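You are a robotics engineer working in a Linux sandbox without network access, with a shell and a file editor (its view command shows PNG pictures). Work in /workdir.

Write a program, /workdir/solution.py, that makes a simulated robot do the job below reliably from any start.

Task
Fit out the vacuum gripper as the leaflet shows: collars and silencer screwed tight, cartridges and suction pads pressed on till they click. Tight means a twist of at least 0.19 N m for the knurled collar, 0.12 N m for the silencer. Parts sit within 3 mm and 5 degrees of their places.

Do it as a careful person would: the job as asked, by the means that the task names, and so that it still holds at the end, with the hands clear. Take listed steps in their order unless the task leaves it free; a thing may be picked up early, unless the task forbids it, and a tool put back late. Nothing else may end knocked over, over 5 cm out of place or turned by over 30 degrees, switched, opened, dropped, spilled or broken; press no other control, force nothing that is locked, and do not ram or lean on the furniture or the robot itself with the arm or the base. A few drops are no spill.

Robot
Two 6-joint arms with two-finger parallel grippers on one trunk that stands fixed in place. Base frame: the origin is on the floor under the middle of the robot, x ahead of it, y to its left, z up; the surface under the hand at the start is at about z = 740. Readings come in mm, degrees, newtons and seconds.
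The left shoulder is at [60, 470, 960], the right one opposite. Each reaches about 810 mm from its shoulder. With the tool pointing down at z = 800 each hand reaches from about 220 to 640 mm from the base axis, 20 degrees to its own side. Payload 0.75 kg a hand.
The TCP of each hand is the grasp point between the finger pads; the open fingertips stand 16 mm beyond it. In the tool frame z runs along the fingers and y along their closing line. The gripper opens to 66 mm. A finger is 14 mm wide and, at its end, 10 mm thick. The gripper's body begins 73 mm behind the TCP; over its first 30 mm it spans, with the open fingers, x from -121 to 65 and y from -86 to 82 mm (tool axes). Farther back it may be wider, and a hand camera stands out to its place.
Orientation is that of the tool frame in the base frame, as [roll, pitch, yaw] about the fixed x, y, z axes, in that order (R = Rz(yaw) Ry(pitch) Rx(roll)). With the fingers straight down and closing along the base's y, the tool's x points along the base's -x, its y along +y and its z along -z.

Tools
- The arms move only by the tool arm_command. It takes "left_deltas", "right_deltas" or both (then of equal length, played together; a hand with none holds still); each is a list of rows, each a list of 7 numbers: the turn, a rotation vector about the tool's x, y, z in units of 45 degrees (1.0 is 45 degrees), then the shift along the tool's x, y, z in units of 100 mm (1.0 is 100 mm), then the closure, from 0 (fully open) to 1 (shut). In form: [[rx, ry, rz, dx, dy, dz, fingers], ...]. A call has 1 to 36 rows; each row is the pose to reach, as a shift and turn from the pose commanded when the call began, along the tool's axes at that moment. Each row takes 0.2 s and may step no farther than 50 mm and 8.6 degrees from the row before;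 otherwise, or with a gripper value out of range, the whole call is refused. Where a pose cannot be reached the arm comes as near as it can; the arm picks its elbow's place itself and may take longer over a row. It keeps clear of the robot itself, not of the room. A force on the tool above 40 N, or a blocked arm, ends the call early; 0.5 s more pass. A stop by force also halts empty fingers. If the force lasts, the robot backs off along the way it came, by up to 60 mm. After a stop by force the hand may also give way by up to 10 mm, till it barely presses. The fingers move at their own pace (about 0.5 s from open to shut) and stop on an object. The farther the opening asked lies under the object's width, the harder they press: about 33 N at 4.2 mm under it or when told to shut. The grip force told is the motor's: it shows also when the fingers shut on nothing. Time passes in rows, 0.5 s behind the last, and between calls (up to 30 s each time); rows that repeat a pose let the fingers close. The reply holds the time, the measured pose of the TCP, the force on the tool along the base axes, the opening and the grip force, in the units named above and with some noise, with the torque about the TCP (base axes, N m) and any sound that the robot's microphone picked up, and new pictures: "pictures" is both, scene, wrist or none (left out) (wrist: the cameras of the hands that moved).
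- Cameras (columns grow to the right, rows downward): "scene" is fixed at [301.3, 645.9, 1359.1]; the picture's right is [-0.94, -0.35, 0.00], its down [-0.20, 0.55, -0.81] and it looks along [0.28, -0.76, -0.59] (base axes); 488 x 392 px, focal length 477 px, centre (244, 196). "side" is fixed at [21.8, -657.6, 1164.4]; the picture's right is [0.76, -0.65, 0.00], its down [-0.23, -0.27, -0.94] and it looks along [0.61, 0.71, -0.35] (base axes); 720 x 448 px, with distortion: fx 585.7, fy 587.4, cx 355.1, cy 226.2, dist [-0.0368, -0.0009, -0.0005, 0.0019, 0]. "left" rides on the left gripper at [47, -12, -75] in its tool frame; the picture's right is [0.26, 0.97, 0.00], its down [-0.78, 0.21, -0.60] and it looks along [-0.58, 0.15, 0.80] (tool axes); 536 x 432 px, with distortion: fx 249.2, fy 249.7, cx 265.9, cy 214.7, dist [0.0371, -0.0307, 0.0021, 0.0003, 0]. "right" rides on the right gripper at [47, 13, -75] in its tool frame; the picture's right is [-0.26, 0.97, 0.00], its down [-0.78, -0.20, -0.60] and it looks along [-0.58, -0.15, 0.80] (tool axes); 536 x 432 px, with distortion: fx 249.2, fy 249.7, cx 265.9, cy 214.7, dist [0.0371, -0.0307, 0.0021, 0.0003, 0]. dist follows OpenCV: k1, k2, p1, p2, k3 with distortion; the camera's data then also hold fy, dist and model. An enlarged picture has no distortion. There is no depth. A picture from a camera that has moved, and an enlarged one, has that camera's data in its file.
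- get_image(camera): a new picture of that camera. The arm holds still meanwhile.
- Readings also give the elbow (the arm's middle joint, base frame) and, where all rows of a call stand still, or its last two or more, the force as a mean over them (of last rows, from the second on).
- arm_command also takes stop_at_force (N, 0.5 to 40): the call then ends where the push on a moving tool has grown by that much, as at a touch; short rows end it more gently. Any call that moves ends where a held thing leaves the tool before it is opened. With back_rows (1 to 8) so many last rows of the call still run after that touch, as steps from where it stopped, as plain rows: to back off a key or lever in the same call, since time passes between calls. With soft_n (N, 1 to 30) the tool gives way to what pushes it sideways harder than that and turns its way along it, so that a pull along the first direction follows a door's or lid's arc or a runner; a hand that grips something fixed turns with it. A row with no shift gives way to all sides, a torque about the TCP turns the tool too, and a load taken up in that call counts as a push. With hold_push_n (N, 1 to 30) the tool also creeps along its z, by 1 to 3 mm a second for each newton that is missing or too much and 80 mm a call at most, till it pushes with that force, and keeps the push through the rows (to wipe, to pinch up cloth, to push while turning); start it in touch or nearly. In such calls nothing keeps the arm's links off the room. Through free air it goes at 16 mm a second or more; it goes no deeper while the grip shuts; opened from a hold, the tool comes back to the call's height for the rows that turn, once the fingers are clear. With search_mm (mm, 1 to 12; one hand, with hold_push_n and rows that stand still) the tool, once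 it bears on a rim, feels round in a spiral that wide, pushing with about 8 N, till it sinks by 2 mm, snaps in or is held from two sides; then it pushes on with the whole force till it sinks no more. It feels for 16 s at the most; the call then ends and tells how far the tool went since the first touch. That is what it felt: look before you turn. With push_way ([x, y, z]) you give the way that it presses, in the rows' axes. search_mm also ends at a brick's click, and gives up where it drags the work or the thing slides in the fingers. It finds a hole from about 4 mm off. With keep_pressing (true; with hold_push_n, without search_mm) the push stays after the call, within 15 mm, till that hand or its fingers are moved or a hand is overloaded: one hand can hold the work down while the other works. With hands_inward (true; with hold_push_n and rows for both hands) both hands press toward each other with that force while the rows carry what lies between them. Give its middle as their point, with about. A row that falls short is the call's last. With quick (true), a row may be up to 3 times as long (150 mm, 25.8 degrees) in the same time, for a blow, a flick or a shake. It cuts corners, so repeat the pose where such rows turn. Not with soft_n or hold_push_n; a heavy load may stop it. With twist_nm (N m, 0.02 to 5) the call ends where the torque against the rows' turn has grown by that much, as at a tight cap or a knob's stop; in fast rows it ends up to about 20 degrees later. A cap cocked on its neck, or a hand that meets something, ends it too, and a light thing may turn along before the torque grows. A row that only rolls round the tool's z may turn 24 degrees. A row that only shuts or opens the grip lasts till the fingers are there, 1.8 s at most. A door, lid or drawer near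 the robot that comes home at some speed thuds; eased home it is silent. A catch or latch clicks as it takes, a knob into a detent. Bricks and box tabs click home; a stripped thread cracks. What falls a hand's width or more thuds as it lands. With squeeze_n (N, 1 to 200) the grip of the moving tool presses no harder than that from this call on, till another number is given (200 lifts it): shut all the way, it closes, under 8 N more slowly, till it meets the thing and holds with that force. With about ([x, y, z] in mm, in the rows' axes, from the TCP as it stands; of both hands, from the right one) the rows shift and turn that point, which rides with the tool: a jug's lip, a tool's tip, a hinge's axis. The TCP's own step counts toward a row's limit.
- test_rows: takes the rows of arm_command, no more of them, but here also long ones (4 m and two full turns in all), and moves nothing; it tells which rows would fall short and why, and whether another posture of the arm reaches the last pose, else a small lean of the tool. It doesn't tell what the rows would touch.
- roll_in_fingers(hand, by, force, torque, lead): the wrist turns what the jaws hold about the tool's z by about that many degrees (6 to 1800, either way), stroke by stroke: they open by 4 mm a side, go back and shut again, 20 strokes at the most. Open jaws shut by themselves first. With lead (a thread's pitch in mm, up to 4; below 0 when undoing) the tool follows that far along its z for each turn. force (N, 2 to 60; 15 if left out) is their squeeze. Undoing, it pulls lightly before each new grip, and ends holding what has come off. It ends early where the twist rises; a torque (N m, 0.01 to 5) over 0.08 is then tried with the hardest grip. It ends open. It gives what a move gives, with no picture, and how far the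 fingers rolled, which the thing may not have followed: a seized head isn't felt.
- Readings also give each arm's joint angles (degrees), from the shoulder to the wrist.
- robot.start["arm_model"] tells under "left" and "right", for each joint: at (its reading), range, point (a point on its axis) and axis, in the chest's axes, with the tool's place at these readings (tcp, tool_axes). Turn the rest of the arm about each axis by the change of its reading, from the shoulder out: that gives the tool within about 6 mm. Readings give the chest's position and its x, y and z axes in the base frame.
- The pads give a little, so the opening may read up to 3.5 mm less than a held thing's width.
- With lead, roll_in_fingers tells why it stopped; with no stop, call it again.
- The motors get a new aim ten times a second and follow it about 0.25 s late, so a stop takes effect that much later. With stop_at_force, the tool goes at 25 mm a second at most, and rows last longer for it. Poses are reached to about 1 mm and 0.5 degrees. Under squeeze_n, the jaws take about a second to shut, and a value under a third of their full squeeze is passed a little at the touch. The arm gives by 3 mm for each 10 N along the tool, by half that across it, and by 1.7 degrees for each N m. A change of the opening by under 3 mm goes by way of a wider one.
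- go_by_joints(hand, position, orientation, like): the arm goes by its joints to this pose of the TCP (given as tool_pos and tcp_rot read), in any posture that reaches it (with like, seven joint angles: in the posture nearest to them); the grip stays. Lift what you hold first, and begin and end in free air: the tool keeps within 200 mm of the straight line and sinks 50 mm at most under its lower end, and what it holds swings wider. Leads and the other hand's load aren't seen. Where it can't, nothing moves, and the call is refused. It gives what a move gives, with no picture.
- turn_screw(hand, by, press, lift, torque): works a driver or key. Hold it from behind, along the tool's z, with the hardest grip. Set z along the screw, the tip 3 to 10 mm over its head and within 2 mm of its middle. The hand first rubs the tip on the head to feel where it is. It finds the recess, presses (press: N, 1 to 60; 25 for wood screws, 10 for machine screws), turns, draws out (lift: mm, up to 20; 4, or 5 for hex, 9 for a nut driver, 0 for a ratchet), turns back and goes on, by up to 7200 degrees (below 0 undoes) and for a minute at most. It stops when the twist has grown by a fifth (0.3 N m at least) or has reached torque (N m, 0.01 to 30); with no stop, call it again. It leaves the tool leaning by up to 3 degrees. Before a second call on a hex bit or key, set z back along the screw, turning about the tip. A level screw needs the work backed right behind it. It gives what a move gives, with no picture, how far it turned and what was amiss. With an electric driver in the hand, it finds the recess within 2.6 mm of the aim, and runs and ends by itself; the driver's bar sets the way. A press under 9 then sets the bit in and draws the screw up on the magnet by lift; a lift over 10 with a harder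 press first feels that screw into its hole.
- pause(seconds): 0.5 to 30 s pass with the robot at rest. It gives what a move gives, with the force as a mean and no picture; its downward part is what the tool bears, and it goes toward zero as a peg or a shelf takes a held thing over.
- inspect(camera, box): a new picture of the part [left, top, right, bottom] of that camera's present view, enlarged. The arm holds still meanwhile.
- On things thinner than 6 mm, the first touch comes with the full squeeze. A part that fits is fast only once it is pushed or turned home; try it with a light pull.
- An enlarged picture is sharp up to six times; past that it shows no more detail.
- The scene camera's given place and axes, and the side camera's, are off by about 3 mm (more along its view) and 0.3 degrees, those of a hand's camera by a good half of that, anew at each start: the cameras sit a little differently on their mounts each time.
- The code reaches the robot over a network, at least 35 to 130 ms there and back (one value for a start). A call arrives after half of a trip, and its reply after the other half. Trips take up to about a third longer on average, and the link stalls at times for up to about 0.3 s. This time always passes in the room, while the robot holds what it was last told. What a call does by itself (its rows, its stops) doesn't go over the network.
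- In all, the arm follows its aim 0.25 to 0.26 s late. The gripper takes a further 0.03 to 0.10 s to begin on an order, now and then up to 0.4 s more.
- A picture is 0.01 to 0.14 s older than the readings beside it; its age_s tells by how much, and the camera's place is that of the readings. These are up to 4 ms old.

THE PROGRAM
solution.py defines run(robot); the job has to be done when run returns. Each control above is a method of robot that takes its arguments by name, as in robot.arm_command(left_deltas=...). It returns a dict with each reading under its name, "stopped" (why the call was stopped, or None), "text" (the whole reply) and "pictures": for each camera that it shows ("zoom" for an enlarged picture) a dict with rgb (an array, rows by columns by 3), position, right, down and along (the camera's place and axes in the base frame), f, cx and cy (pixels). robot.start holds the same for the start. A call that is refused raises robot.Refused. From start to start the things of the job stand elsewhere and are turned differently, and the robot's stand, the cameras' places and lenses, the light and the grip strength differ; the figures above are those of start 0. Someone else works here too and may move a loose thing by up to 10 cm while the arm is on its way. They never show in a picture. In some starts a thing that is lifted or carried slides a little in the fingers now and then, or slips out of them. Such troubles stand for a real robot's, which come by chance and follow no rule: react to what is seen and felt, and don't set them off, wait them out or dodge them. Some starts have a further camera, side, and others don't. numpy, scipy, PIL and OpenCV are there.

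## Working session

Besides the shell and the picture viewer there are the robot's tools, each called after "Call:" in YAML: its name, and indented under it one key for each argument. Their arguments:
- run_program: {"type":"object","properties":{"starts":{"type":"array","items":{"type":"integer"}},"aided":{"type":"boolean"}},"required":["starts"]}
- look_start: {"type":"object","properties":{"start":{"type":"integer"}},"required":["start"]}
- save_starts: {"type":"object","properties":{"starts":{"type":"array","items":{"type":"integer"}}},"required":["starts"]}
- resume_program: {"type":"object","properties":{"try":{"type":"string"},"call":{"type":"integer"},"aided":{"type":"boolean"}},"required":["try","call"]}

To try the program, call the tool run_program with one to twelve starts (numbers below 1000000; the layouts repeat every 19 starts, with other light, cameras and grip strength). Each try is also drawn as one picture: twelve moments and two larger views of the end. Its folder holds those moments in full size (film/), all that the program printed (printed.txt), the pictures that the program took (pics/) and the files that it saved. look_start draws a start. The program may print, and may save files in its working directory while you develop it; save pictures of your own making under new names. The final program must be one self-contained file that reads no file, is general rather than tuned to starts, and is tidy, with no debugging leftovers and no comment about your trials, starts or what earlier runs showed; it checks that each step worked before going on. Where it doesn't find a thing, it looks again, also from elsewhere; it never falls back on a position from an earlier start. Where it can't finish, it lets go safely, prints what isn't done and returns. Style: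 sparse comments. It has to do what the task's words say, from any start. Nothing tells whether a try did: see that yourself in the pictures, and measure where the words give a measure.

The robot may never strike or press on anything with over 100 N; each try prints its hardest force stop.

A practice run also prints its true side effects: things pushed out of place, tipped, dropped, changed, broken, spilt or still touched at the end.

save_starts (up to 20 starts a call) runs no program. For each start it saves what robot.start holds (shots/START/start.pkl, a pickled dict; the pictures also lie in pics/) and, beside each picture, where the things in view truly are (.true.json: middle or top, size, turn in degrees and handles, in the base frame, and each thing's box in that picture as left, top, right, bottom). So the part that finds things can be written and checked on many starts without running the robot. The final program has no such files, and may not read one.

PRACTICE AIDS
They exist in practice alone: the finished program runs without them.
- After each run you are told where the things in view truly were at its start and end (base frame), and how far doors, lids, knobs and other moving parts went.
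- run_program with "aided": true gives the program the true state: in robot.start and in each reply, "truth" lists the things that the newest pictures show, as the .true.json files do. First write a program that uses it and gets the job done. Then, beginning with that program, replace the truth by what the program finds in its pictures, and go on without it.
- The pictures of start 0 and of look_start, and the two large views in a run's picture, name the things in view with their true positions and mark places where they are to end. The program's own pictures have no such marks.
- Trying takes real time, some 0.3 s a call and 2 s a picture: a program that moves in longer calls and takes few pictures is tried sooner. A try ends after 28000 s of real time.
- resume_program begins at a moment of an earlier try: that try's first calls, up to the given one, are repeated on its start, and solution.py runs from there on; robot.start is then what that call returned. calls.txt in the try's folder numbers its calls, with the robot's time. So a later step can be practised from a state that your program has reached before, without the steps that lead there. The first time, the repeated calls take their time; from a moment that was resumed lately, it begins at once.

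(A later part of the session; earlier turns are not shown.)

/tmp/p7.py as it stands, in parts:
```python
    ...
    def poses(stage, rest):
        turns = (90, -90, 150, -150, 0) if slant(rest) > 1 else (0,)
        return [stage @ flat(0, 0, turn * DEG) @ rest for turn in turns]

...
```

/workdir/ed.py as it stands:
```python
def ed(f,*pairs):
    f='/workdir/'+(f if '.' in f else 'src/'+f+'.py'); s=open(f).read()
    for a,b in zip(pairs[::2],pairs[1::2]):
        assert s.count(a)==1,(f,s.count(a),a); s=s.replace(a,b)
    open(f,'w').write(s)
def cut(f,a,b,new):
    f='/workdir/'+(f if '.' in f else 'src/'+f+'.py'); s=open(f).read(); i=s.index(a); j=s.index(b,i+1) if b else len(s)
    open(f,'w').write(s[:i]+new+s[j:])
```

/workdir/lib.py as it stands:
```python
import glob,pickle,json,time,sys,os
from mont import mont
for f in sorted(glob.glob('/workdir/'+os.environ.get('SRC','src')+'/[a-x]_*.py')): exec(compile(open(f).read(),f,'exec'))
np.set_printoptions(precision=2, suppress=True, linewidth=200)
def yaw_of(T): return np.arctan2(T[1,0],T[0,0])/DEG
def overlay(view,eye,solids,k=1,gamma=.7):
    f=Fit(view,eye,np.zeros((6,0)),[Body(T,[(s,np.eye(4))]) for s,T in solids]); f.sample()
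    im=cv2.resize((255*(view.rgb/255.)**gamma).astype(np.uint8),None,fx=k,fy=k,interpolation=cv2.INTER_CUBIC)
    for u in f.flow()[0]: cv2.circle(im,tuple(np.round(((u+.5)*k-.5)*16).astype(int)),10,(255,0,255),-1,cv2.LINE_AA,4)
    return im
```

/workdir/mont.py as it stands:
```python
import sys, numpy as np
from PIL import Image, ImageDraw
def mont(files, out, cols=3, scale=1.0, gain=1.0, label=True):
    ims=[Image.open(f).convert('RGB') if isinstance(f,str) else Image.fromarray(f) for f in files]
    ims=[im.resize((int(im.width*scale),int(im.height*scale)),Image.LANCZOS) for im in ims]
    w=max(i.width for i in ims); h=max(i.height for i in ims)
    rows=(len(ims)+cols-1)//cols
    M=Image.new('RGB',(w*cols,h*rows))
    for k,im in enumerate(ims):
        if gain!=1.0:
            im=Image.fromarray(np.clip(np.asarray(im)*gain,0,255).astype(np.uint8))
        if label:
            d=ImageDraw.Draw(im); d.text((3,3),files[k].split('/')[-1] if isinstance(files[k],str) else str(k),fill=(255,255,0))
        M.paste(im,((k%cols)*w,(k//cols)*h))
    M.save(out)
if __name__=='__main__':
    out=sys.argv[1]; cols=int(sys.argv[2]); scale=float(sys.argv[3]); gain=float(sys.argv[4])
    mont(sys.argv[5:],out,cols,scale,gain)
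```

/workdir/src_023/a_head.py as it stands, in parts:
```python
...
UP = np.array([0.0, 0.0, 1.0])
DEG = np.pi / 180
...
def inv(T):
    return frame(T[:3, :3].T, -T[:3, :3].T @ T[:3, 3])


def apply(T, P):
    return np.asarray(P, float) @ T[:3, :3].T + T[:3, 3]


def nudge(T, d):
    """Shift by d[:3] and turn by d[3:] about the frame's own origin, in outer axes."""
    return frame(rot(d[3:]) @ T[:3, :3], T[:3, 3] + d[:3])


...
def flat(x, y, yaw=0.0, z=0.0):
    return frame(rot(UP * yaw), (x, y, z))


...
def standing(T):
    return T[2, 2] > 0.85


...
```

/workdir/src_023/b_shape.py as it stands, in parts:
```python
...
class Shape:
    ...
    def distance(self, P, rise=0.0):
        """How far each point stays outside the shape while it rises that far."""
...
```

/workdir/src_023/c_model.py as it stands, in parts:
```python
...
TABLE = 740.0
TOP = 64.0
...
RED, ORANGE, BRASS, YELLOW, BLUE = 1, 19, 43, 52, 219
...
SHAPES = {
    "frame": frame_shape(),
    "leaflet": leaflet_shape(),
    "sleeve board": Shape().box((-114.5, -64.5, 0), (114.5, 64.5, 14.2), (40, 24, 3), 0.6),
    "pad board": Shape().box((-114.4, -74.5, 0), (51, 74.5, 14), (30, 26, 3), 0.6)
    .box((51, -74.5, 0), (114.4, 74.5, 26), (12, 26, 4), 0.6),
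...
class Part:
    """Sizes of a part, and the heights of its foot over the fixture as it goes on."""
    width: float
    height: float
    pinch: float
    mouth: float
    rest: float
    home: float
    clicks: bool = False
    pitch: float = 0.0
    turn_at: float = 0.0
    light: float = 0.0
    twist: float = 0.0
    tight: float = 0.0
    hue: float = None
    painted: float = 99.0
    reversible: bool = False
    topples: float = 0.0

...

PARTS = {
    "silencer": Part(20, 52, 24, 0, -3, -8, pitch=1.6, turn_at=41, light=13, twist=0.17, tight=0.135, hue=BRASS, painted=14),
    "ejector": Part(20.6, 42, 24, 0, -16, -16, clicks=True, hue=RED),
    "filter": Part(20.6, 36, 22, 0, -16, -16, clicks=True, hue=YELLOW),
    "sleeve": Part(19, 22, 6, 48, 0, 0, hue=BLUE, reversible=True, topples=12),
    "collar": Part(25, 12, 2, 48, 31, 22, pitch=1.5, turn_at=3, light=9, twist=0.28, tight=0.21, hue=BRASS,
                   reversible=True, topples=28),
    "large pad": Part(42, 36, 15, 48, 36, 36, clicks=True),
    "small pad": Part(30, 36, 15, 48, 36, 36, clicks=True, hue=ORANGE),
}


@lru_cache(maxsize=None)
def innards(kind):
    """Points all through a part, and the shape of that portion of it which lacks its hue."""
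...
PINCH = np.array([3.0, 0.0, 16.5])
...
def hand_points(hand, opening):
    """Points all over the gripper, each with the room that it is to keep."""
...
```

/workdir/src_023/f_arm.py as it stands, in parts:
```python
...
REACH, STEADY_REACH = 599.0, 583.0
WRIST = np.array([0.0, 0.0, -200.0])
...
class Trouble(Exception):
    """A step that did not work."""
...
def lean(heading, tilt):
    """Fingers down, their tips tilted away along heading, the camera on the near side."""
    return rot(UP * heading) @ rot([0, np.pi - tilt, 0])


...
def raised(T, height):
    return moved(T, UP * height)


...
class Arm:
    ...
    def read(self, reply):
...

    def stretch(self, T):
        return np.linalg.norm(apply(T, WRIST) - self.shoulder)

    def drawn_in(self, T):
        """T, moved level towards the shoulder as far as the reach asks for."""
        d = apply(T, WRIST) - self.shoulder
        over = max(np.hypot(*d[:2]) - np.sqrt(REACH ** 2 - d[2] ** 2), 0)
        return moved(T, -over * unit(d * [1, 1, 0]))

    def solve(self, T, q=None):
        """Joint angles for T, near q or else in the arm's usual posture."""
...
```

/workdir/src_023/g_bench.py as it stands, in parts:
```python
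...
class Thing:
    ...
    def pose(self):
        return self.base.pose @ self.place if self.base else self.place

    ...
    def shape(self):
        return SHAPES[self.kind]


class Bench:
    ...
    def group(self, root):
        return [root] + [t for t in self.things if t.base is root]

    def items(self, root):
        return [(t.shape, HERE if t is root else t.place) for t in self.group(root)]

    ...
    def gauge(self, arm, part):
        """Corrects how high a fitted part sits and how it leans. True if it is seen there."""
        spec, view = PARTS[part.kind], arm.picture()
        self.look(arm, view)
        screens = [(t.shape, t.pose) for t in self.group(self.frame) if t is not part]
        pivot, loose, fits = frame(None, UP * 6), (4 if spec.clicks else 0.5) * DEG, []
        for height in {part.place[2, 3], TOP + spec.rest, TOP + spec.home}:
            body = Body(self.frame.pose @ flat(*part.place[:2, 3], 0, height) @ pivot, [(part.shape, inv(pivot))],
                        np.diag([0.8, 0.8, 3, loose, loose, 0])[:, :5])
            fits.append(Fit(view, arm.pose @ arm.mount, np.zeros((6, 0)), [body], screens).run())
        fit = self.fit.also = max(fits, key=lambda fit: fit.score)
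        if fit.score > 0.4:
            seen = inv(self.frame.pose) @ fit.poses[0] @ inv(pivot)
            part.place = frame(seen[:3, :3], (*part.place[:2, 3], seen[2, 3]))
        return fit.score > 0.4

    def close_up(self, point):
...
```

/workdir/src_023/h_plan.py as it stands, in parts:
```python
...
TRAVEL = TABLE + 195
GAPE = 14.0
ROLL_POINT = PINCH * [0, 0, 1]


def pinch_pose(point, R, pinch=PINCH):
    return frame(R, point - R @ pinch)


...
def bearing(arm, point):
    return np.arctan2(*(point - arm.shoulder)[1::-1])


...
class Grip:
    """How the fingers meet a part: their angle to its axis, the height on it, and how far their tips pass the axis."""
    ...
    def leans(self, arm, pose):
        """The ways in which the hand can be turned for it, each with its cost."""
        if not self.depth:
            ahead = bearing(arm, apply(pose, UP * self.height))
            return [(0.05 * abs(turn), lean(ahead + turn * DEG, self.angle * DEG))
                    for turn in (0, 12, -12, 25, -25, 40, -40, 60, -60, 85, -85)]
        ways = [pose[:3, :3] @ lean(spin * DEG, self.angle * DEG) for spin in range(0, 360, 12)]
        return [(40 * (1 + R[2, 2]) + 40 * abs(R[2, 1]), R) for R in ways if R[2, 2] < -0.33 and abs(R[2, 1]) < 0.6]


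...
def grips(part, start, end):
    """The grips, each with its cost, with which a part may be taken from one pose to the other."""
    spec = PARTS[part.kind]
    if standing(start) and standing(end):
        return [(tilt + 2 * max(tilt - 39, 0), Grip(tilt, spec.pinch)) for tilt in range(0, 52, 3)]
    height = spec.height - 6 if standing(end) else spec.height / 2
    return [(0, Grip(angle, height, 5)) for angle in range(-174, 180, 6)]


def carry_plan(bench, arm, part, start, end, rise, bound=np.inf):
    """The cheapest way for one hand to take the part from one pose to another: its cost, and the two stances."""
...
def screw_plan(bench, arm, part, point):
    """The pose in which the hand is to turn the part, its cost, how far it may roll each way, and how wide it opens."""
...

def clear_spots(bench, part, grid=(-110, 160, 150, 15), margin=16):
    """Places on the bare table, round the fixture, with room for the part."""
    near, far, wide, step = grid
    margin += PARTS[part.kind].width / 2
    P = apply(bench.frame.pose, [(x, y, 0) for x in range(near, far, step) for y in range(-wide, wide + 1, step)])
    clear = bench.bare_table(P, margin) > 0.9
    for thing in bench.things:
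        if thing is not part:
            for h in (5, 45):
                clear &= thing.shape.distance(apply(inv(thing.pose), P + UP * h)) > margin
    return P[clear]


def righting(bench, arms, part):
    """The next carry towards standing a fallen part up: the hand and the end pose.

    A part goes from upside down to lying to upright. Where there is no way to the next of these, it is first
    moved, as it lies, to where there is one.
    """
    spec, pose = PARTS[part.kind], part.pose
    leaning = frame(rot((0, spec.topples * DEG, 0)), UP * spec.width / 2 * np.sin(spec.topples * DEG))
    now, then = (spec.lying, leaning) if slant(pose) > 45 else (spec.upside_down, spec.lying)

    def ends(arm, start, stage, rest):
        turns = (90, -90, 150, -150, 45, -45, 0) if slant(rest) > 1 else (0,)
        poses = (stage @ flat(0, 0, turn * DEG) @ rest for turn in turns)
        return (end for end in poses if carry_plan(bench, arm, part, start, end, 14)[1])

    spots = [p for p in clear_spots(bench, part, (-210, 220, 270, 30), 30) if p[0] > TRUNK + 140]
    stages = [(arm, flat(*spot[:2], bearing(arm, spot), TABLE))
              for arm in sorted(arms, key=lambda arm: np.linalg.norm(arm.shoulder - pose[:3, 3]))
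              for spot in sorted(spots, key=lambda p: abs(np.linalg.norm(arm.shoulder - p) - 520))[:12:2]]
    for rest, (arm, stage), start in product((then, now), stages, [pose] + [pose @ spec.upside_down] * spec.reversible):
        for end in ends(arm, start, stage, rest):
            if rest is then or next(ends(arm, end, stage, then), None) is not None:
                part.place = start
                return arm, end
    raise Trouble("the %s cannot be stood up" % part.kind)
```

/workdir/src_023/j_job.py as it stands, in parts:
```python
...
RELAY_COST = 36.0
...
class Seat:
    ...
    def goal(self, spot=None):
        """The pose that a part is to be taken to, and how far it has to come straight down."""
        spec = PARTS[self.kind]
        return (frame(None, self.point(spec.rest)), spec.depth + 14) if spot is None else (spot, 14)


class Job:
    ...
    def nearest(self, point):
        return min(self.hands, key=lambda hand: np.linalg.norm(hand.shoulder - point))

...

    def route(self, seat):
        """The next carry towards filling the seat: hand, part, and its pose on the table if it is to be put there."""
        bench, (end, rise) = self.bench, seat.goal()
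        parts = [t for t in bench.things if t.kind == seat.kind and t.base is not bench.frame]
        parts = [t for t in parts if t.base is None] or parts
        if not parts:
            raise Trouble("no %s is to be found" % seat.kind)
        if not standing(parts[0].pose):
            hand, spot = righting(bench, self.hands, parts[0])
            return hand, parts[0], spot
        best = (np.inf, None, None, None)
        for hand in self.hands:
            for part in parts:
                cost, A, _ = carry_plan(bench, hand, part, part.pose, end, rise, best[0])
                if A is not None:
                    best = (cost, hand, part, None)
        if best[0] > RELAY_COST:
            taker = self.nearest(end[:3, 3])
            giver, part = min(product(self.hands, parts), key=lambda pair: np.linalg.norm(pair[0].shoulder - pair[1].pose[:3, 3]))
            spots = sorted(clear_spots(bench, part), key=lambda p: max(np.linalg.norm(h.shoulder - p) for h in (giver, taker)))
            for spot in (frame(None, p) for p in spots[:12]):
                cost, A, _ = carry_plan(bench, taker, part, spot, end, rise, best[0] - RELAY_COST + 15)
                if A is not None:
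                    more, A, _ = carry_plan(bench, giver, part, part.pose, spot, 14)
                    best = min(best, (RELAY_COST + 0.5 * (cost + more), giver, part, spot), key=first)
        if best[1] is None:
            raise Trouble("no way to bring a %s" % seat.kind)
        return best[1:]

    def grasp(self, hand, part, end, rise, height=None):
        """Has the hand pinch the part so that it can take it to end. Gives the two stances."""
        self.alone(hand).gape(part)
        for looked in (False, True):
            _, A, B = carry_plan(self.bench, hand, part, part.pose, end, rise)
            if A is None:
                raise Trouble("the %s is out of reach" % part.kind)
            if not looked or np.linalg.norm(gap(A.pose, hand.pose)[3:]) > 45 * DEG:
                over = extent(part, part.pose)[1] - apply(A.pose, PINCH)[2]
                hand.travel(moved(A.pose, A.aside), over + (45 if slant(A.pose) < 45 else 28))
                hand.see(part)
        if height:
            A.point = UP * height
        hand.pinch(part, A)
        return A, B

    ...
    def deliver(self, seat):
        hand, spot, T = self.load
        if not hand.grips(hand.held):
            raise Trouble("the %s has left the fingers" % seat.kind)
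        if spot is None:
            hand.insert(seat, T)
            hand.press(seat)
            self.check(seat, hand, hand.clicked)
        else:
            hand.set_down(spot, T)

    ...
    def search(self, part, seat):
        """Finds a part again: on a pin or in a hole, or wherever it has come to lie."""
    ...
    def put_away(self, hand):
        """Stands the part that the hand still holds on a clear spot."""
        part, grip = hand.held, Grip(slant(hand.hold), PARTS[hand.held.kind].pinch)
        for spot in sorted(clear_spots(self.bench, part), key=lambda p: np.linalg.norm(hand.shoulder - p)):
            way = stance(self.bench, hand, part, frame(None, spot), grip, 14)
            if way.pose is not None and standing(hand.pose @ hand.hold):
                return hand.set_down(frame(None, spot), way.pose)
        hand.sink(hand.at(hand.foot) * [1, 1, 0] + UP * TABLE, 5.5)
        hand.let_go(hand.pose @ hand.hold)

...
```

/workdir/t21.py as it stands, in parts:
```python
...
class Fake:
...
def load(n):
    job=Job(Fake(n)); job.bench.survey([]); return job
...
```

```bash
cd /workdir && sleep 30; ls v/lay*; python3 - <<'E'
from lib import *
L={**pickle.load(open('v/lay0.pkl','rb')),**pickle.load(open('v/lay1.pkl','rb'))}
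pickle.dump(L,open('v/layouts.pkl','wb'))
for n in sorted(L):
    f,l,s,p=L[n]; print(n,f[:2,3].round(),'%.0f'%yaw_of(f),'leaf',(l[:2,3]-f[:2,3]).round(),'%.0f'%yaw_of(l),'sleeve',(s[:2,3]-f[:2,3]).round(),'%.0f'%yaw_of(s),'pad',(p[:2,3]-f[:2,3]).round(),'%.0f'%yaw_of(p))
E
```

```text
v/lay0.pkl
v/lay1.pkl
0 [511.  19.] -0 leaf [ 203. -110.] 0 sleeve [ 58. 186.] -4 pad [  22. -256.] -11
1 [414.  15.] 0 leaf [ 268. -109.] -2 sleeve [ 94. 149.] -33 pad [  94. -156.] 10
2 [514.  23.] -0 leaf [259. 100.] -3 sleeve [ 33. 212.] -20 pad [  67. -210.] 11
3 [512.  29.] -0 leaf [276. -74.] -8 sleeve [-12. 235.] -0 pad [  81. -219.] -31
4 [403. -78.] 0 leaf [277.  89.] 5 sleeve [-32. 205.] 5 pad [  23. -240.] -10
5 [508.  20.] 0 leaf [163.  61.] 4 sleeve [-19. 175.] -2 pad [  77. -265.] -2
6 [520.  19.] 0 leaf [283. 118.] -11 sleeve [ 59. 197.] -16 pad [  -8. -270.] -15
7 [360. -29.] 0 leaf [282.  12.] 11 sleeve [ 68. 174.] -29 pad [  83. -189.] 17
8 [508.  14.] 0 leaf [257.  44.] 4 sleeve [ 34. 219.] -14 pad [ -13. -246.] 25
9 [518.  18.] -0 leaf [253. -65.] 20 sleeve [-10. 221.] -10 pad [  18. -217.] -13
10 [511.  16.] -0 leaf [279. -14.] 6 sleeve [ 73. 218.] -21 pad [  15. -266.] 2
11 [515.  20.] -0 leaf [163. -35.] -0 sleeve [ -4. 179.] -31 pad [  13. -185.] -11
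12 [410. 121.] 0 leaf [250. 115.] -6 sleeve [ 44. 162.] -21 pad [  94. -250.] -22
13 [514.  18.] 0 leaf [226. 100.] 11 sleeve [ 31. 197.] 30 pad [  69. -247.] 20
14 [510.  20.] -0 leaf [263. 105.] 4 sleeve [ 15. 238.] 18 pad [  30. -196.] -1
15 [ 358. -126.] 0 leaf [266. 135.] -10 sleeve [ 14. 192.] 1 pad [  75. -195.] 22
16 [453.  61.] 0 leaf [ 267. -103.] 15 sleeve [ 30. 185.] -21 pad [  52. -203.] -27
17 [510.  18.] -0 leaf [280. -49.] 0 sleeve [-29. 174.] -9 pad [  96. -185.] 10
18 [509.  17.] -0 leaf [244.  -8.] -17 sleeve [ 27. 208.] 30 pad [   5. -262.] -14
```

```bash
cd /workdir && cat > fastlay.py <<'E'
from t21 import *
import t21
LAY=pickle.load(open('v/layouts.pkl','rb'))
FK=Fake(0)
def make(n,rng=None,places=None):
    job=Job(FK); b=job.bench
    for t,p in zip((b.frame,b.leaflet,*b.boards),places or LAY[n]): t.place=p.copy()
    b.bare_table=lambda P,m: np.ones(len(P))
    if rng is not None:
        for h in job.hands:
            h.error[:6]=rng.normal(0,1,6)*DEG*[1,1,1,2,2,2]; h.error[6:9]=rng.normal(0,1,3)*[4,4,2]
        for t in b.boards: t.place=nudge(t.place,np.r_[rng.normal(0,1.5,2),0,0,0,rng.normal(0,.01)])
    return job
def limit(bench,arm,poses,opening,without,rise):
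    P,keep=hand_points(arm.side,opening); best=(30,'',None)
    for T in poses:
        W=apply(T,P); d=W[:,2]-TABLE-keep; best=min(best,(d.min(),'table',P[d.argmin()]),key=first)
        for t in bench.things:
            if t not in without:
                d=t.shape.distance(apply(inv(t.pose),W),rise)-keep; best=min(best,(d.min(),t.kind,P[d.argmin()]),key=first)
    return best
E
cat > t55.py <<'E'
from fastlay import *
job=make(17); b=job.bench; h=job.hands[1]
sil=[t for t in b.things if t.kind=='silencer'][0]; sil.base=b.frame; sil.place=flat(0,0,0,TOP-8)
part=[t for t in b.things if t.kind=='ejector'][0]; pose=part.pose
for ht in (24,33):
  for tilt in range(33,49,3):
    s=''
    for turn in (4,8,12,16,20,25):
        point=apply(pose,UP*ht); R=lean(bearing(h,point)+turn*DEG,tilt*DEG); T=pinch_pose(point,R); st=max(h.stretch(T),h.stretch(raised(T,25)))
        if st>REACH: s+=' | -'; continue
        sp,k,p=limit(b,h,[T,h.drawn_in(raised(T,48))],20.6+GAPE,[part],48)
        s+=' | %d q%.0f %.0f %s%s'%(st,h.solve(T)[1]/DEG if st<592 else 0,sp,k[:3],p.round().astype(int).tolist())
    print(ht,tilt,s)
E
python3 t55.py; python3 - <<'E'
import pickle,glob,numpy as np
from lib import *
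for d in sorted(glob.glob('runs/023_*')):
    m,L,_,_=pickle.load(open(d+'/log.pkl','rb'))
    print(d,[max(r[s+'_joint angles'][1] for n,_,k,r in L if 't' in r and s+'_joint angles' in r) for s in('left','right')],[min(r[s+'_joint angles'][3] for n,_,k,r in L if 't' in r and s+'_joint angles' in r) for s in('left','right')])
E
```

```text
24 33  | - | - | - | - | - | -
24 36  | 591 q67 -5 fra[25, 86, -82] | 592 q0 0 fra[25, 86, -72] | 594 q0 4 pad[8, -17, 18] | 597 q0 4 pad[8, -17, 18] | - | -
24 39  | 582 q65 -5 fra[25, 86, -72] | 583 q65 0 fra[17, 86, -72] | 585 q66 3 lar[66, 28, -70] | 588 q67 4 pad[8, -17, 18] | 591 q68 2 sma[66, 0, -70] | 597 q0 2 sma[66, 0, -70]
24 42  | 574 q63 -5 fra[25, 86, -72] | 575 q63 -2 lar[66, 28, -70] | 577 q64 -0 lar[66, 28, -70] | 580 q65 -1 sma[66, 0, -70] | 584 q66 -4 sma[66, 0, -70] | 590 q68 -4 sma[66, 0, -70]
24 45  | 566 q61 -6 lar[66, 21, -70] | 567 q62 -5 lar[66, 28, -70] | 569 q62 -3 lar[58, 28, -70] | 573 q63 -4 sma[66, 0, -70] | 577 q64 -9 sma[66, 0, -70] | 583 q66 -9 sma[66, 0, -70]
24 48  | 558 q60 -9 lar[58, 21, -70] | 560 q61 -9 lar[58, 28, -70] | 562 q61 -6 lar[58, 28, -70] | 566 q62 -7 sma[66, 0, -78] | 570 q63 -10 sma[66, 0, -70] | 577 q65 -13 sma[66, 0, -70]
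33 33  | - | - | - | - | - | -
33 36  | 591 q66 -4 fra[25, 86, -82] | 593 q0 0 fra[25, 86, -72] | 594 q0 6 fra[17, 86, -72] | 597 q0 10 fra[8, 86, -72] | - | -
33 39  | 582 q64 -5 fra[25, 86, -72] | 583 q64 1 fra[25, 86, -72] | 585 q65 6 fra[8, 86, -72] | 588 q66 10 fra[0, 86, -72] | 592 q0 11 sma[66, 0, -70] | 597 q0 11 sma[66, 0, -70]
33 42  | 573 q62 -5 fra[25, 86, -72] | 575 q62 0 fra[17, 86, -72] | 577 q63 6 fra[8, 86, -72] | 580 q64 6 sma[66, 0, -70] | 584 q65 5 sma[66, 0, -70] | 589 q67 5 sma[66, 0, -70]
33 45  | 565 q60 -5 fra[25, 86, -72] | 567 q61 0 fra[17, 86, -72] | 569 q61 3 lar[66, 28, -70] | 572 q62 1 sma[66, 0, -70] | 576 q63 -0 sma[66, 0, -70] | 582 q65 -0 sma[66, 0, -70]
33 48  | 558 q59 -5 fra[17, 86, -72] | 559 q60 -3 lar[66, 28, -70] | 562 q60 0 lar[66, 28, -70] | 565 q61 -3 sma[66, 0, -70] | 569 q62 -6 sma[66, 0, -70] | 576 q64 -6 sma[66, 0, -70]
runs/023_start17 [60.1, 63.0] [28.5, 28.2]
runs/023_start19 [63.3, 59.0] [26.1, 30.8]
runs/023_start20 [60.9, 60.6] [34.8, 34.9]
runs/023_start21 [59.0, 60.4] [29.3, 30.8]
runs/023_start22 [58.6, 61.0] [30.2, 28.6]
runs/023_start23 [60.1, 62.2] [28.0, 30.5]
runs/023_start24 [60.6, 61.1] [28.3, 30.6]
runs/023_start26 [59.2, 58.4] [36.1, 38.3]
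runs/023_start29 [60.4, 58.2] [27.6, 28.6]
runs/023_start31 [55.7, 63.5] [31.3, 24.2]
runs/023_start34 [55.2, 65.4] [29.0, 36.7]
runs/023_start35 [59.7, 60.9] [35.9, 27.6]
```

```bash
cd /workdir && sed -n '/SCREW/,/===== ejector/p' runs/023_start29/out.txt | grep -E "gauge|screwed|roll.*0\.17|done|TROUBLE" | cut -c1-170 | head -30; python3 - <<'E'
import glob,re,collections,numpy as np
S=collections.defaultdict(list)
for f in glob.glob('runs/02[03]_*/out.txt'):
    kind=None
    for l in open(f):
        m=re.search(r'===== (\D+) \(',l)
        if m: kind=m.group(1)
        m=re.search(r'gauge ([\d.]+) n(\d+)',l)
        if m: S[kind].append((float(m.group(1)),f[5:16]))
for k,v in S.items(): print(k,len(v),np.median([a for a,b in v]),sorted(v)[:8])
E
```

```text
#46 t120   gauge 0.44 n80 z-3.1 lean [-0.3  0.1] home -8 true silencer [510.0, 20.0, 827.0] d[-3.3  4.8  0.1] yaw 115.0 tilt 0
#77 t191   roll -50..-29 (0.17,) STOP the torque gre tw -0.23 o 20.1 19.3 F 3.9
#82 t202   roll -52..-7 (0.17,)  tw 0.23 o 20.2 18.4 F -0.1
#96 t218 screwed True tilt 16
#98 t221   gauge 0.39 n80 z-7.7 lean [-0.3  0.1] home -8 true silencer [510.0, 20.0, 822.0] d[-3.3  4.8 -0.3] yaw 115.0 tilt 0
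#98 t221 TROUBLE the silencer is not seen in its place ['tighten', 'check']
#116 t269   gauge 0.49 n80 z-7.0 lean [-0.3  0.2] home -8 true silencer [510.0, 20.0, 822.0] d[-3.3  4.8 -1. ] yaw 115.0 tilt 0
#123 t280   roll -51..-32 (0.17,) STOP the torque gre tw -0.06 o 19.9 19.2 F 4.5
#127 t287   roll -51..-32 (0.17,) STOP the torque gre tw -0.09 o 20.1 19.3 F 5.4
#129 t289 screwed True tilt 16
#131 t292   gauge 0.40 n81 z-7.2 lean [-0.3  0.2] home -8 true silencer [510.0, 20.0, 822.0] d[-3.3  4.8 -0.8] yaw 115.0 tilt 0
#131 t292 TROUBLE the silencer is not seen in its place ['tighten', 'check']
#149 t338   gauge 0.44 n82 z-6.9 lean [-0.4  0.1] home -8 true silencer [510.0, 20.0, 822.0] d[-3.3  4.8 -1.1] yaw 115.0 tilt 0
#162 t356   roll -51..-32 (0.17,) STOP the torque gre tw -0.07 o 20.2 19.6 F 4.5
#166 t359   roll -50..-47 (0.17,) STOP the torque gre tw -0.27 o 20.2 20.1 F 4.3
#168 t361 screwed True tilt 16
#170 t364   gauge 0.39 n80 z-7.0 lean [-0.4  0.1] home -8 true silencer [510.0, 20.0, 822.0] d[-3.3  4.8 -1. ] yaw 116.0 tilt 0
#170 t364 TROUBLE the silencer is not seen in its place ['tighten', 'check']
#188 t408   gauge 0.48 n82 z-7.3 lean [-0.2  0.2] home -8 true silencer [510.0, 20.0, 822.0] d[-3.4  4.8 -0.7] yaw 116.0 tilt 0
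#203 t428   roll -51..-31 (0.17,) STOP the torque gre tw -0.13 o 19.5 19.2 F 5.7
#211 t438   roll -51..-33 (0.17,) STOP the torque gre tw -0.21 o 19.9 19.2 F 5.6
#213 t440 screwed True tilt 16
#215 t443   gauge 0.41 n80 z-7.2 lean [-0.2  0.2] home -8 true silencer [510.0, 20.0, 822.0] d[-3.4  4.8 -0.8] yaw 115.0 tilt 0
#215 t443 done True
#542 t926   gauge 0.57 n48 z29.7 lean [-0.  0.] home 22 true knurled  [560.0, 108.0, 841.0] d[-4.   5.2  1.3] yaw 54.0 tilt 0
#622 t1082 screwed True tilt 10
#624 t1084   gauge 0.58 n40 z21.4 lean [ 0. -0.] home 22 true knurled  [560.0, 108.0, 832.0] d[-4.   5.2  0.6] yaw 28.0 tilt 0
#624 t1084 done True
#651 t1120   gauge 0.72 n51 z30.5 lean [-0.   0.1] home 22 true knurled  [460.0, 108.0, 841.0] d[-4.   4.5  0.5] yaw 55.0 tilt 0
#654 t1124   gauge 0.67 n50 z30.9 lean [-0. -0.] home 22 true knurled  [460.0, 108.0, 841.0] d[-4.   4.5  0.1] yaw 55.0 tilt 0
silencer 80 0.63 [(0.39, '023_start29'), (0.39, '023_start29'), (0.4, '023_start29'), (0.41, '023_start29'), (0.44, '023_start29'), (0.44, '023_start29'), (0.48, '023_start29'), (0.49, '023_start29')]
ejector 26 0.75 [(0.65, '023_start26'), (0.66, '023_start20'), (0.68, '020_start21'), (0.7, '020_start25'), (0.7, '023_start21'), (0.72, '020_start13'), (0.72, '020_start31'), (0.73, '020_start24')]
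filter 26 0.755 [(0.66, '023_start20'), (0.7, '020_start28'), (0.71, '020_start11'), (0.72, '020_start14'), (0.72, '020_start17'), (0.73, '020_start8/'), (0.73, '023_start17'), (0.74, '020_start18')]
sleeve 96 0.7 [(0.51, '023_start29'), (0.57, '020_start21'), (0.58, '020_start21'), (0.58, '023_start21'), (0.59, '020_start11'), (0.59, '023_start29'), (0.6, '023_start34'), (0.6, '023_start34')]
collar 304 0.72 [(0.56, '023_start29'), (0.57, '023_start29'), (0.58, '023_start21'), (0.58, '023_start22'), (0.58, '023_start29'), (0.59, '020_start21'), (0.59, '023_start21'), (0.59, '023_start34')]
large pad 64 0.83 [(0.7, '020_start11'), (0.75, '020_start11'), (0.76, '023_start20'), (0.77, '023_start35'), (0.78, '020_start18'), (0.79, '020_start15'), (0.8, '020_start17'), (0.8, '020_start31')]
small pad 86 0.77 [(0.68, '023_start20'), (0.7, '020_start28'), (0.7, '020_start8/'), (0.71, '020_start28'), (0.71, '020_start8/'), (0.71, '023_start20'), (0.72, '020_start14'), (0.72, '023_start20')]
```

```bash
cd /workdir && python3 - <<'E'
import cv2,numpy as np
a=[cv2.imread('runs/023_start29/f%04d.jpg'%n) for n in (98,116)]
cv2.imwrite('v/s29.png',np.hstack(a))
E
python3 - <<'E'
import glob,re,collections,numpy as np
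S=collections.defaultdict(list)
for f in sorted(glob.glob('/workdir/runs/02[03]_*/out.txt')):
    t=open(f).read()
    l=[float(x) for x in re.findall(r'look ([\d.]+) n',t)]; g=[float(x) for x in re.findall(r'grip ([\d.]+) n',t)]
    print(f[14:25],'mount',re.findall(r'mount ([\d.]+)',t),'look',np.percentile(l,[0,5,50]).round(2),'grip',np.percentile(g,[0,5,50]).round(2))
E
```

```text
020_start11 mount ['0.76', '0.65'] look [0.52 0.59 0.65] grip [0.47 0.54 0.7 ]
020_start13 mount ['0.74', '0.72'] look [0.55 0.59 0.67] grip [0.46 0.5  0.71]
020_start14 mount ['0.84', '0.67'] look [0.55 0.59 0.68] grip [0.5  0.51 0.71]
020_start15 mount ['0.83', '0.85'] look [0.6  0.64 0.72] grip [0.59 0.6  0.72]
020_start17 mount ['0.80', '0.66'] look [0.54 0.62 0.69] grip [0.57 0.6  0.72]
020_start18 mount ['0.77', '0.77'] look [0.55 0.6  0.67] grip [0.52 0.53 0.7 ]
020_start21 mount ['0.79', '0.73'] look [0.49 0.52 0.69] grip [0.56 0.62 0.75]
020_start24 mount ['0.82', '0.75'] look [0.55 0.62 0.71] grip [0.54 0.58 0.72]
020_start25 mount ['0.76', '0.78'] look [0.52 0.62 0.69] grip [0.53 0.59 0.72]
020_start28 mount ['0.78', '0.63'] look [0.56 0.58 0.67] grip [0.51 0.56 0.7 ]
020_start31 mount ['0.82', '0.69'] look [0.33 0.64 0.7 ] grip [0.53 0.58 0.72]
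020_start8/ mount ['0.79', '0.79'] look [0.51 0.58 0.66] grip [0.5  0.53 0.71]
023_start17 mount ['0.80', '0.65'] look [0.57 0.63 0.69] grip [0.56 0.63 0.72]
023_start19 mount ['0.80', '0.69'] look [0.56 0.64 0.7 ] grip [0.42 0.52 0.74]
023_start20 mount ['0.79', '0.73'] look [0.55 0.59 0.67] grip [0.49 0.58 0.67]
023_start21 mount ['0.79', '0.73'] look [0.47 0.61 0.69] grip [0.59 0.6  0.76]
023_start22 mount ['0.78', '0.69'] look [0.58 0.62 0.7 ] grip [0.52 0.59 0.72]
023_start23 mount ['0.75', '0.84'] look [0.54 0.57 0.68] grip [0.54 0.62 0.72]
023_start24 mount ['0.82', '0.75'] look [0.42 0.62 0.7 ] grip [0.51 0.56 0.73]
023_start26 mount ['0.80', '0.69'] look [0.61 0.63 0.69] grip [0.51 0.56 0.69]
023_start29 mount ['0.71', '0.79'] look [0.48 0.56 0.64] grip [0.53 0.56 0.69]
023_start31 mount ['0.82', '0.69'] look [0.59 0.62 0.71] grip [0.5  0.58 0.72]
023_start34 mount ['0.84', '0.85'] look [0.56 0.61 0.71] grip [0.61 0.64 0.73]
023_start35 mount ['0.80', '0.73'] look [0.47 0.62 0.7 ] grip [0.56 0.58 0.7 ]
```

View /workdir/v/s29.png

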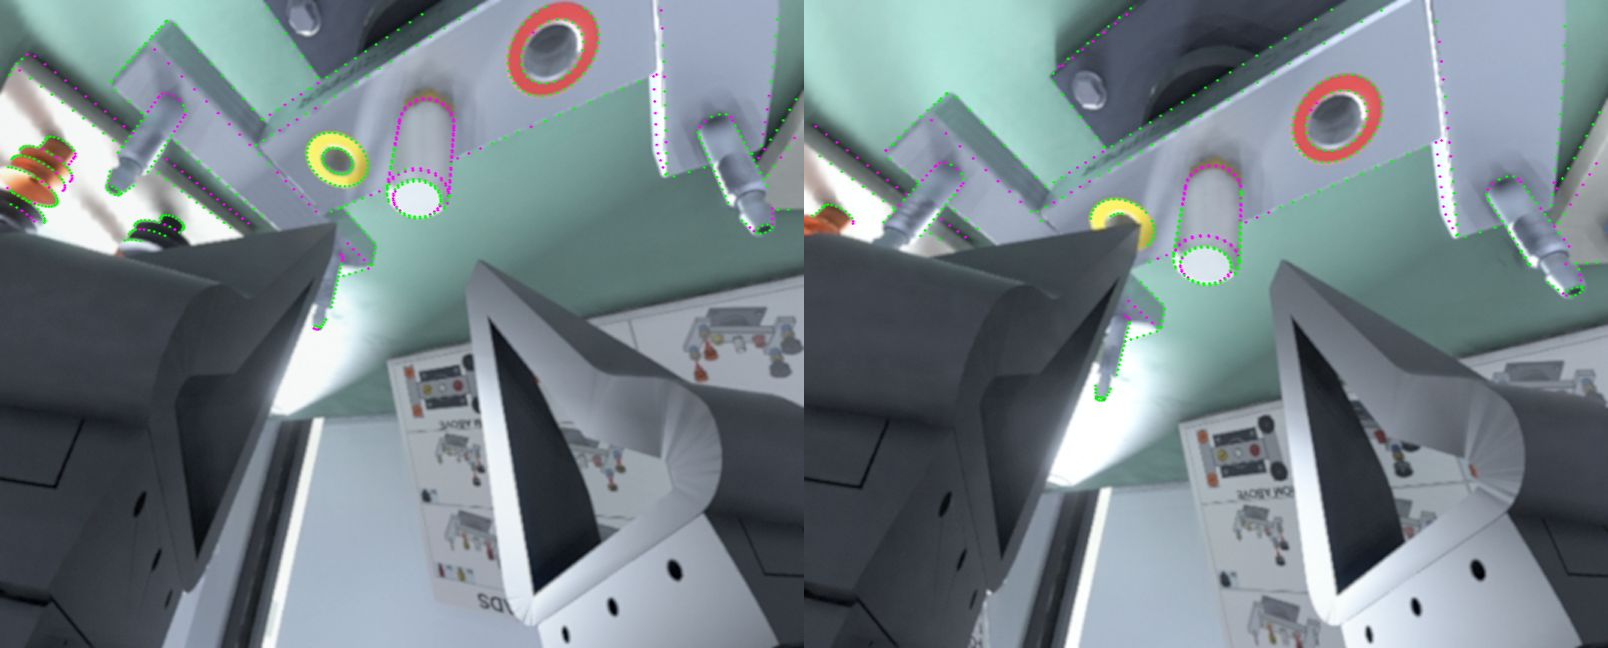

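```bash
cd /workdir && python3 - <<'E'
import glob,re,collections,numpy as np
rows=[]
for f in sorted(glob.glob('runs/02[03]_*/out.txt')):
    kind=None; cur=[]
    for l in open(f):
        m=re.search(r'===== (\D+) \(',l)
        if m: kind=m.group(1); cur=[]
        m=re.search(r'gauge ([\d.]+) n(\d+) z([-\d.]+) lean \[\s*([-\d.]+)\s+([-\d.]+)\s*\].*tilt (\d+)',l)
        if m: cur.append((round(np.hypot(float(m.group(4)),float(m.group(5))),1),int(m.group(6))))
        if 'done True' in l and kind in('ejector','filter','large pad','small pad'): rows.append((kind,f[5:16],cur))
for k in ('ejector','filter','large pad','small pad'):
    R=[r for r in rows if r[0]==k]; last=np.array([r[2][-1] for r in R]); al=np.array([c for r in R for c in r[2]])
    print(k,len(R),'final true hist',np.bincount(last[:,1].astype(int)),'err mean/sd',(al[:,1]-al[:,0]).mean().round(2),(al[:,1]-al[:,0]).std().round(2),'looks hist',np.bincount([len(r[2]) for r in R]),'first true hist',np.bincount([r[2][0][1] for r in R]))
    for r in R:
        if r[2][-1][1]>=4 or len(r[2])>2: print('   ',r[1],r[2])
E
grep -h END runs/020_*/out.txt
```

```text
ejector 22 final true hist [ 1  5 10  6] err mean/sd 1.35 1.03 looks hist [ 0 19  2  1] first true hist [ 1  4 10  6  1]
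    020_start15 [(np.float64(0.4), 3), (np.float64(0.2), 2), (np.float64(0.2), 3)]
filter 24 final true hist [ 2  7 15] err mean/sd 0.66 1.16 looks hist [ 0 22  2] first true hist [ 3  7 14]
large pad 47 final true hist [ 2 15 16 11  3] err mean/sd 0.53 0.47 looks hist [ 0 33 12  1  1] first true hist [ 0  8 14 12 10  3]
    020_start25 [(np.float64(4.0), 5), (np.float64(4.2), 5), (np.float64(1.1), 1)]
    023_start21 [(np.float64(2.4), 4)]
    023_start21 [(np.float64(2.2), 4)]
    023_start23 [(np.float64(3.0), 4), (np.float64(3.3), 4), (np.float64(3.5), 4), (np.float64(2.8), 4)]
small pad 46 final true hist [ 5 15 17  8  1] err mean/sd 0.19 0.55 looks hist [ 0 12 29  4  1] first true hist [ 0  3  6 16 11  4  2  4]
    020_start13 [(np.float64(3.4), 3), (np.float64(3.1), 3), (np.float64(1.0), 1)]
    020_start28 [(np.float64(3.2), 4), (np.float64(3.1), 3), (np.float64(2.8), 2)]
    023_start17 [(np.float64(5.9), 6), (np.float64(2.8), 3), (np.float64(2.3), 2)]
    023_start23 [(np.float64(2.5), 3), (np.float64(3.0), 3), (np.float64(1.3), 1)]
    023_start31 [(np.float64(5.7), 6), (np.float64(3.8), 5), (np.float64(4.0), 5), (np.float64(2.9), 4)]
#1088 t1797 END []
#1609 t2727 END [('large', 3)]
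#1086 t1810 END [('large', 3)]
#858 t1378 END [('small', 3), ('eject', 3)]
#1067 t1794 END [('large', 3), ('large', 3)]
#1144 t1868 END [('eject', 3)]
#981 t1708 END []
#1963 t3138 END []
#1129 t1824 END [('small', 3)]
#1122 t1777 END []
#1123 t1837 END [('large', 180), ('small', 3)]
#1064 t1812 END [('large', 3), ('small', 3)]
```

```bash
cd /workdir && python3 - <<'E'
from ed import *
ed('c_model','''    home: float
    clicks: bool = False
''','''    home: float
    high: float = None
    clicks: bool = False
''')
cut('c_model','PARTS = {','@lru_cache','''PARTS = {
    "silencer": Part(20, 52, 24, 0, -3, -8, high=35, pitch=1.6, turn_at=41, light=13, twist=0.17, tight=0.135,
                     hue=BRASS, painted=14),
    "ejector": Part(20.6, 42, 24, 0, -16, -16, high=33, clicks=True, hue=RED),
    "filter": Part(20.6, 36, 22, 0, -16, -16, high=28, clicks=True, hue=YELLOW),
    "sleeve": Part(19, 22, 6, 48, 0, 0, high=13, hue=BLUE, reversible=True, topples=12),
    "collar": Part(25, 12, 2, 48, 31, 22, pitch=1.5, turn_at=3, light=9, twist=0.28, tight=0.21, hue=BRASS,
                   reversible=True, topples=28),
    "large pad": Part(42, 36, 15, 48, 36, 36, clicks=True),
    "small pad": Part(30, 36, 15, 48, 36, 36, clicks=True, hue=ORANGE),
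}


''')
ed('h_plan','''            return [(0.05 * abs(turn), lean(ahead + turn * DEG, self.angle * DEG))
                    for turn in (0, 12, -12, 25, -25, 40, -40, 60, -60, 85, -85)]
''','''            return [(0.05 * abs(turn), lean(ahead + turn * DEG, self.angle * DEG)) for turn in HEADINGS]
''','''GAPE = 14.0
''','''GAPE = 14.0
HEADINGS = (0, 8, -8, 16, -16, 25, -25, 40, -40, 60, -60, 85, -85)
''','''        return [(tilt + 2 * max(tilt - 39, 0), Grip(tilt, spec.pinch)) for tilt in range(0, 52, 3)]
''','''        return [(extra + tilt + 2 * max(tilt - 39, 0), Grip(tilt, height))
                for extra, height in ((0, spec.pinch), (20, spec.high)) if height for tilt in range(0, 52, 3)]
''','''    """The next carry towards standing a fallen part up: the hand and the end pose.
''','''    """The next carry towards standing a fallen part up, if there is one: hand, part and end pose.
''','''                return arm, end
    raise Trouble("the %s cannot be stood up" % part.kind)
''','''                return arm, part, end
    return None
''')
cut('j_job','    def route(self, seat):','    def grasp(','''    def route(self, seat):
        """The next carry towards filling the seat: hand, part, and its pose on the table if it is to be put there."""
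        parts = [t for t in self.bench.things if t.kind == seat.kind and t.base is not self.bench.frame]
        if not parts:
            raise Trouble("no %s is to be found" % seat.kind)
        loose = sorted((t for t in parts if t.base is None), key=lambda t: standing(t.pose))
        if loose and not standing(loose[0].pose):
            carry = righting(self.bench, self.hands, loose[0])
        else:
            carry = self.supply(seat, loose or parts)
        return carry or self.make_way((loose or parts)[0])

    def supply(self, seat, parts):
        """The best carry of one of the parts, straight to the seat or to a spot from which it gets there."""
        bench, (end, rise) = self.bench, seat.goal()
        best, taker = (np.inf, None), self.nearest(end[:3, 3])
        for hand, part in product(self.hands, parts):
            cost, A, _ = carry_plan(bench, hand, part, part.pose, end, rise, best[0])
            if A is not None:
                best = (cost, (hand, part, None))
        pairs = sorted(product(self.hands, parts), key=lambda pair: pair[0].distance(pair[1].pose[:3, 3]))
        for giver, part in pairs[:3] if best[0] > RELAY_COST else ():
            spots = sorted(clear_spots(bench, part), key=lambda p: max(giver.distance(p), taker.distance(p)))
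            for spot in (frame(None, p) for p in spots[:12]):
                cost, A, _ = carry_plan(bench, taker, part, spot, end, rise, best[0] - RELAY_COST + 15)
                if A is not None:
                    more, A, _ = carry_plan(bench, giver, part, part.pose, spot, 14)
                    best = min(best, (RELAY_COST + 0.5 * (cost + more), (giver, part, spot)), key=first)
            if best[1]:
                break
        return best[1]

    def make_way(self, wanted):
        """A carry that takes a neighbour of the wanted part off its board, to where it is not in the way."""
        bench, point = self.bench, wanted.pose[:3, 3]
        stock = [t for t in bench.things if t.base in bench.boards and t is not wanted]
        for part in sorted(stock, key=lambda t: np.linalg.norm(t.pose[:3, 3] - point)):
            hand = self.nearest(part.pose[:3, 3])
            spots = [p for p in clear_spots(bench, part, FAR_SPOTS, 30) if np.linalg.norm(p - point) > 160]
            for spot in (frame(None, p) for p in sorted(spots, key=lambda p: abs(hand.distance(p) - 480))[:6]):
                if np.linalg.norm(part.pose[:3, 3] - point) < 120 and carry_plan(bench, hand, part, part.pose, spot, 14)[1]:
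                    return hand, part, spot
        raise Trouble("there is no way to get at the %s" % wanted.kind)

''')
ed('j_job','key=lambda hand: np.linalg.norm(hand.shoulder - point))','key=lambda hand: hand.distance(point))',
 'key=lambda p: np.linalg.norm(hand.shoulder - p))','key=hand.distance)',
 '''            raise Trouble("the %s has left the fingers" % seat.kind)''','''            raise Trouble("the %s has left the fingers" % hand.held.kind)''')
ed('f_arm','''    def stretch(self, T):
        return np.linalg.norm(apply(T, WRIST) - self.shoulder)
''','''    def distance(self, point):
        return np.linalg.norm(point - self.shoulder)

    def stretch(self, T):
        return self.distance(apply(T, WRIST))
''')
ed('h_plan','''clear_spots(bench, part, (-210, 220, 270, 30), 30)''','''clear_spots(bench, part, FAR_SPOTS, 30)''',
 '''grid=(-110, 160, 150, 15)''','''grid=NEAR_SPOTS''',
 '''ROLL_POINT = PINCH''','''NEAR_SPOTS, FAR_SPOTS = (-110, 160, 150, 15), (-210, 220, 270, 30)
ROLL_POINT = PINCH''',
 '''key=lambda arm: np.linalg.norm(arm.shoulder - pose[:3, 3]))''','''key=lambda arm: arm.distance(pose[:3, 3]))''',
 '''abs(np.linalg.norm(arm.shoulder - p) - 520)''','''abs(arm.distance(p) - 520)''')
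ed('g_bench','''        if fit.score > 0.4:
            seen = inv(self.frame.pose) @ fit.poses[0] @ inv(pivot)
            part.place = frame(seen[:3, :3], (*part.place[:2, 3], seen[2, 3]))
        return fit.score > 0.4
''','''        if fit.score < (0.3 if spec.pitch else 0.4):
            return False
        seen = inv(self.frame.pose) @ fit.poses[0] @ inv(pivot)
        part.place = frame(seen[:3, :3], (*part.place[:2, 3], seen[2, 3]))
        return True
''')
E
cat > t57.py <<'E'
from fastlay import *
def play(job,upto=99):
    b=job.bench; out=[]
    for seat in job.seats[:upto]:
        spec=PARTS[seat.kind]; s=seat.kind[:3]+' '
        try:
            for _ in range(10):
                if seat.part: break
                hand,part,spot=job.route(seat)
                end,rise=seat.goal(spot)
                c,A,B=carry_plan(b,hand,part,part.pose,end,rise); s+='%s%s%.0f%s%s'%('' if part.kind==seat.kind else '<%s>'%part.kind,hand.side[0],tl(A.pose),'*' if A.aside.any() else '','H' if spec.high and part.kind==seat.kind and A.point[2]>spec.high-.5 else '')
                if spot is None: part.base=b.frame; part.place=flat(*seat.at,0,TOP+spec.rest); seat.part=part
                else: part.base=None; part.place=spot; s+='()'
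            if not seat.part: s+=' LOOP'
            elif spec.pitch:
                pt=apply(seat.part.pose,UP*spec.turn_at); (c,T,half,op),h=min(((screw_plan(b,h,seat.part,pt),h) for h in job.hands),key=lambda p:p[0][0]); s+=' S%s%.0f%s'%(h.side[0],tl(T),'' if half==140 else '/%d'%half)
        except Exception as e: s+=' FAIL '+str(e)
        out.append(s)
    return '|'.join(out)
if __name__=='__main__':
    rng=np.random.default_rng(int(sys.argv[1])); upto=int(sys.argv[2])
    for n in map(int,sys.argv[3:]):
        t0=time.process_time(); s=play(make(n,rng),upto); print(n,'%.0fs'%(time.process_time()-t0),s,flush=True)
E
(timeout 500 python3 t57.py 1 3 17 17 17 17 17 17 17 17 17 17 17 17 > o1.txt 2>&1 &) ; timeout 500 python3 t57.py 2 3 3 3 3 3 13 13 13 13 2 2 2 5 5 5 > o2.txt 2>&1; cat o1.txt o2.txt
```

```text
17 12s sil r36 Sl18|eje r39()l12|fil r30
17 16s sil r36 Sl15|eje r39()l9|fil r33
17 21s sil r39 Sl16|eje r42H()l12|fil r33
17 14s sil r36 Sl17|eje r39()l12|fil r30
17 14s sil r36 Sl18|eje r39()l12|fil r33
17 15s sil r39 Sl18|eje r39()l12|fil r33
17 16s sil r36 Sl16|eje r39()l12|fil r33
17 13s sil r33 Sl19|eje r39()l15|fil r30
17 13s sil r36 Sl16|eje r39()l12|fil r30
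3 10s sil r30 Sl16|eje r33()l12|fil r21
3 10s sil r30 Sl15|eje r33()l9|fil r21
3 10s sil r30 Sl16|eje r30()l12|fil r21
3 10s sil r27 Sl15|eje r30()l12|fil r21
13 12s sil r27 Sl18|eje r27()l12|fil r24
13 9s sil r27 Sl18|eje r24()l12|fil r21
13 10s sil r30 Sl19|eje r27()l15|fil r24
13 10s sil r27 Sl18|eje r24()l12|fil r21
2 12s sil r30 Sl14|eje r36()l9|fil r27
2 9s sil r24 Sl16|eje r27()l12|fil r21
2 12s sil r30 Sl16|eje r30()l12|fil r24
5 10s sil r27 Sl17|eje r24()l12|fil r18
5 10s sil r27 Sl17|eje r27()l12|fil r18
5 10s sil r27 Sl18|eje r27()l12|fil r18
```

```bash
cd /workdir && cat > t58.py <<'E'
from t57 import *
def sep(T,kind,F):
    lo,hi=SHAPES[kind].bounds; u=np.linspace(0,1,40)
    P=np.array([(lo[0]+a*(hi[0]-lo[0]),y,0) for a in u for y in(lo[1],hi[1])]+[(x,lo[1]+a*(hi[1]-lo[1]),0) for a in u for x in(lo[0],hi[0])])
    Q=apply(inv(F)@T,P); return (np.maximum(abs(Q[:,0])-68,abs(Q[:,1])-103)).min(), apply(T,P)
if sys.argv[1]=='s':
    for n in LAY:
        f,l,s,p=LAY[n]; print(n,'%.0f %.0f'%(sep(s,'sleeve board',f)[0],sep(p,'pad board',f)[0]),'leaf %.0f'%min(apply(inv(l),sep(T,k,f)[1])[:,0][abs(apply(inv(l),sep(T,k,f)[1])[:,1])<215].max(initial=-999)*-1 for T,k in((s,'sleeve board'),(p,'pad board'))))
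else:
  rng=np.random.default_rng(int(sys.argv[1])); U=rng.uniform
  for k in range(int(sys.argv[2])):
    f=LAY[int(rng.integers(19))][0]; x,y=f[:2,3]
    while True:
        s=flat(x+U(-35,100),y+U(145,240),U(-33,33)*DEG,TABLE); p=flat(x+U(-15,100),y-U(150,270),U(-31,31)*DEG,TABLE); l=flat(x+U(160,285),y+U(-135,135),U(-20,20)*DEG,TABLE)
        a,PA=sep(s,'sleeve board',f); c,PC=sep(p,'pad board',f); Q=apply(inv(l),np.vstack([PA,PC]))
        if a>-8 and c>-8 and not((Q[:,0]>-10)&(abs(Q[:,1])<220)).any(): break
    t0=time.process_time(); r=play(make(0,rng,[f,l,s,p])); pickle.dump([f,l,s,p],open('v/syn%s_%d.pkl'%(sys.argv[1],k),'wb'))
    print(k,f[:2,3].round(),(s[:2,3]-f[:2,3]).round(),'%.0f'%yaw_of(s),(p[:2,3]-f[:2,3]).round(),'%.0f'%yaw_of(p),'%.0fs'%(time.process_time()-t0),r,flush=True)
E
python3 t58.py s | tr '\n' ';'; (nohup python3 t58.py 11 20 > o1.txt 2>&1 &); (nohup python3 t58.py 12 20 > o2.txt 2>&1 &)
```

```text
0 17 58 leaf 54;1 -7 -15 leaf 44;2 21 26 leaf 104;3 67 -7 leaf 39;4 32 43 leaf 181;5 4 84 leaf 53;6 19 64 leaf 114;7 -2 11 leaf 51;8 33 27 leaf 83;9 35 16 leaf 136;10 35 84 leaf 73;11 -26 -7 leaf 24;12 -13 34 leaf 82;13 -19 49 leaf 44;14 38 18 leaf 111;15 22 11 leaf 133;16 -0 -19 leaf 98;17 -9 10 leaf 59;18 -7 59 leaf 146;
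```

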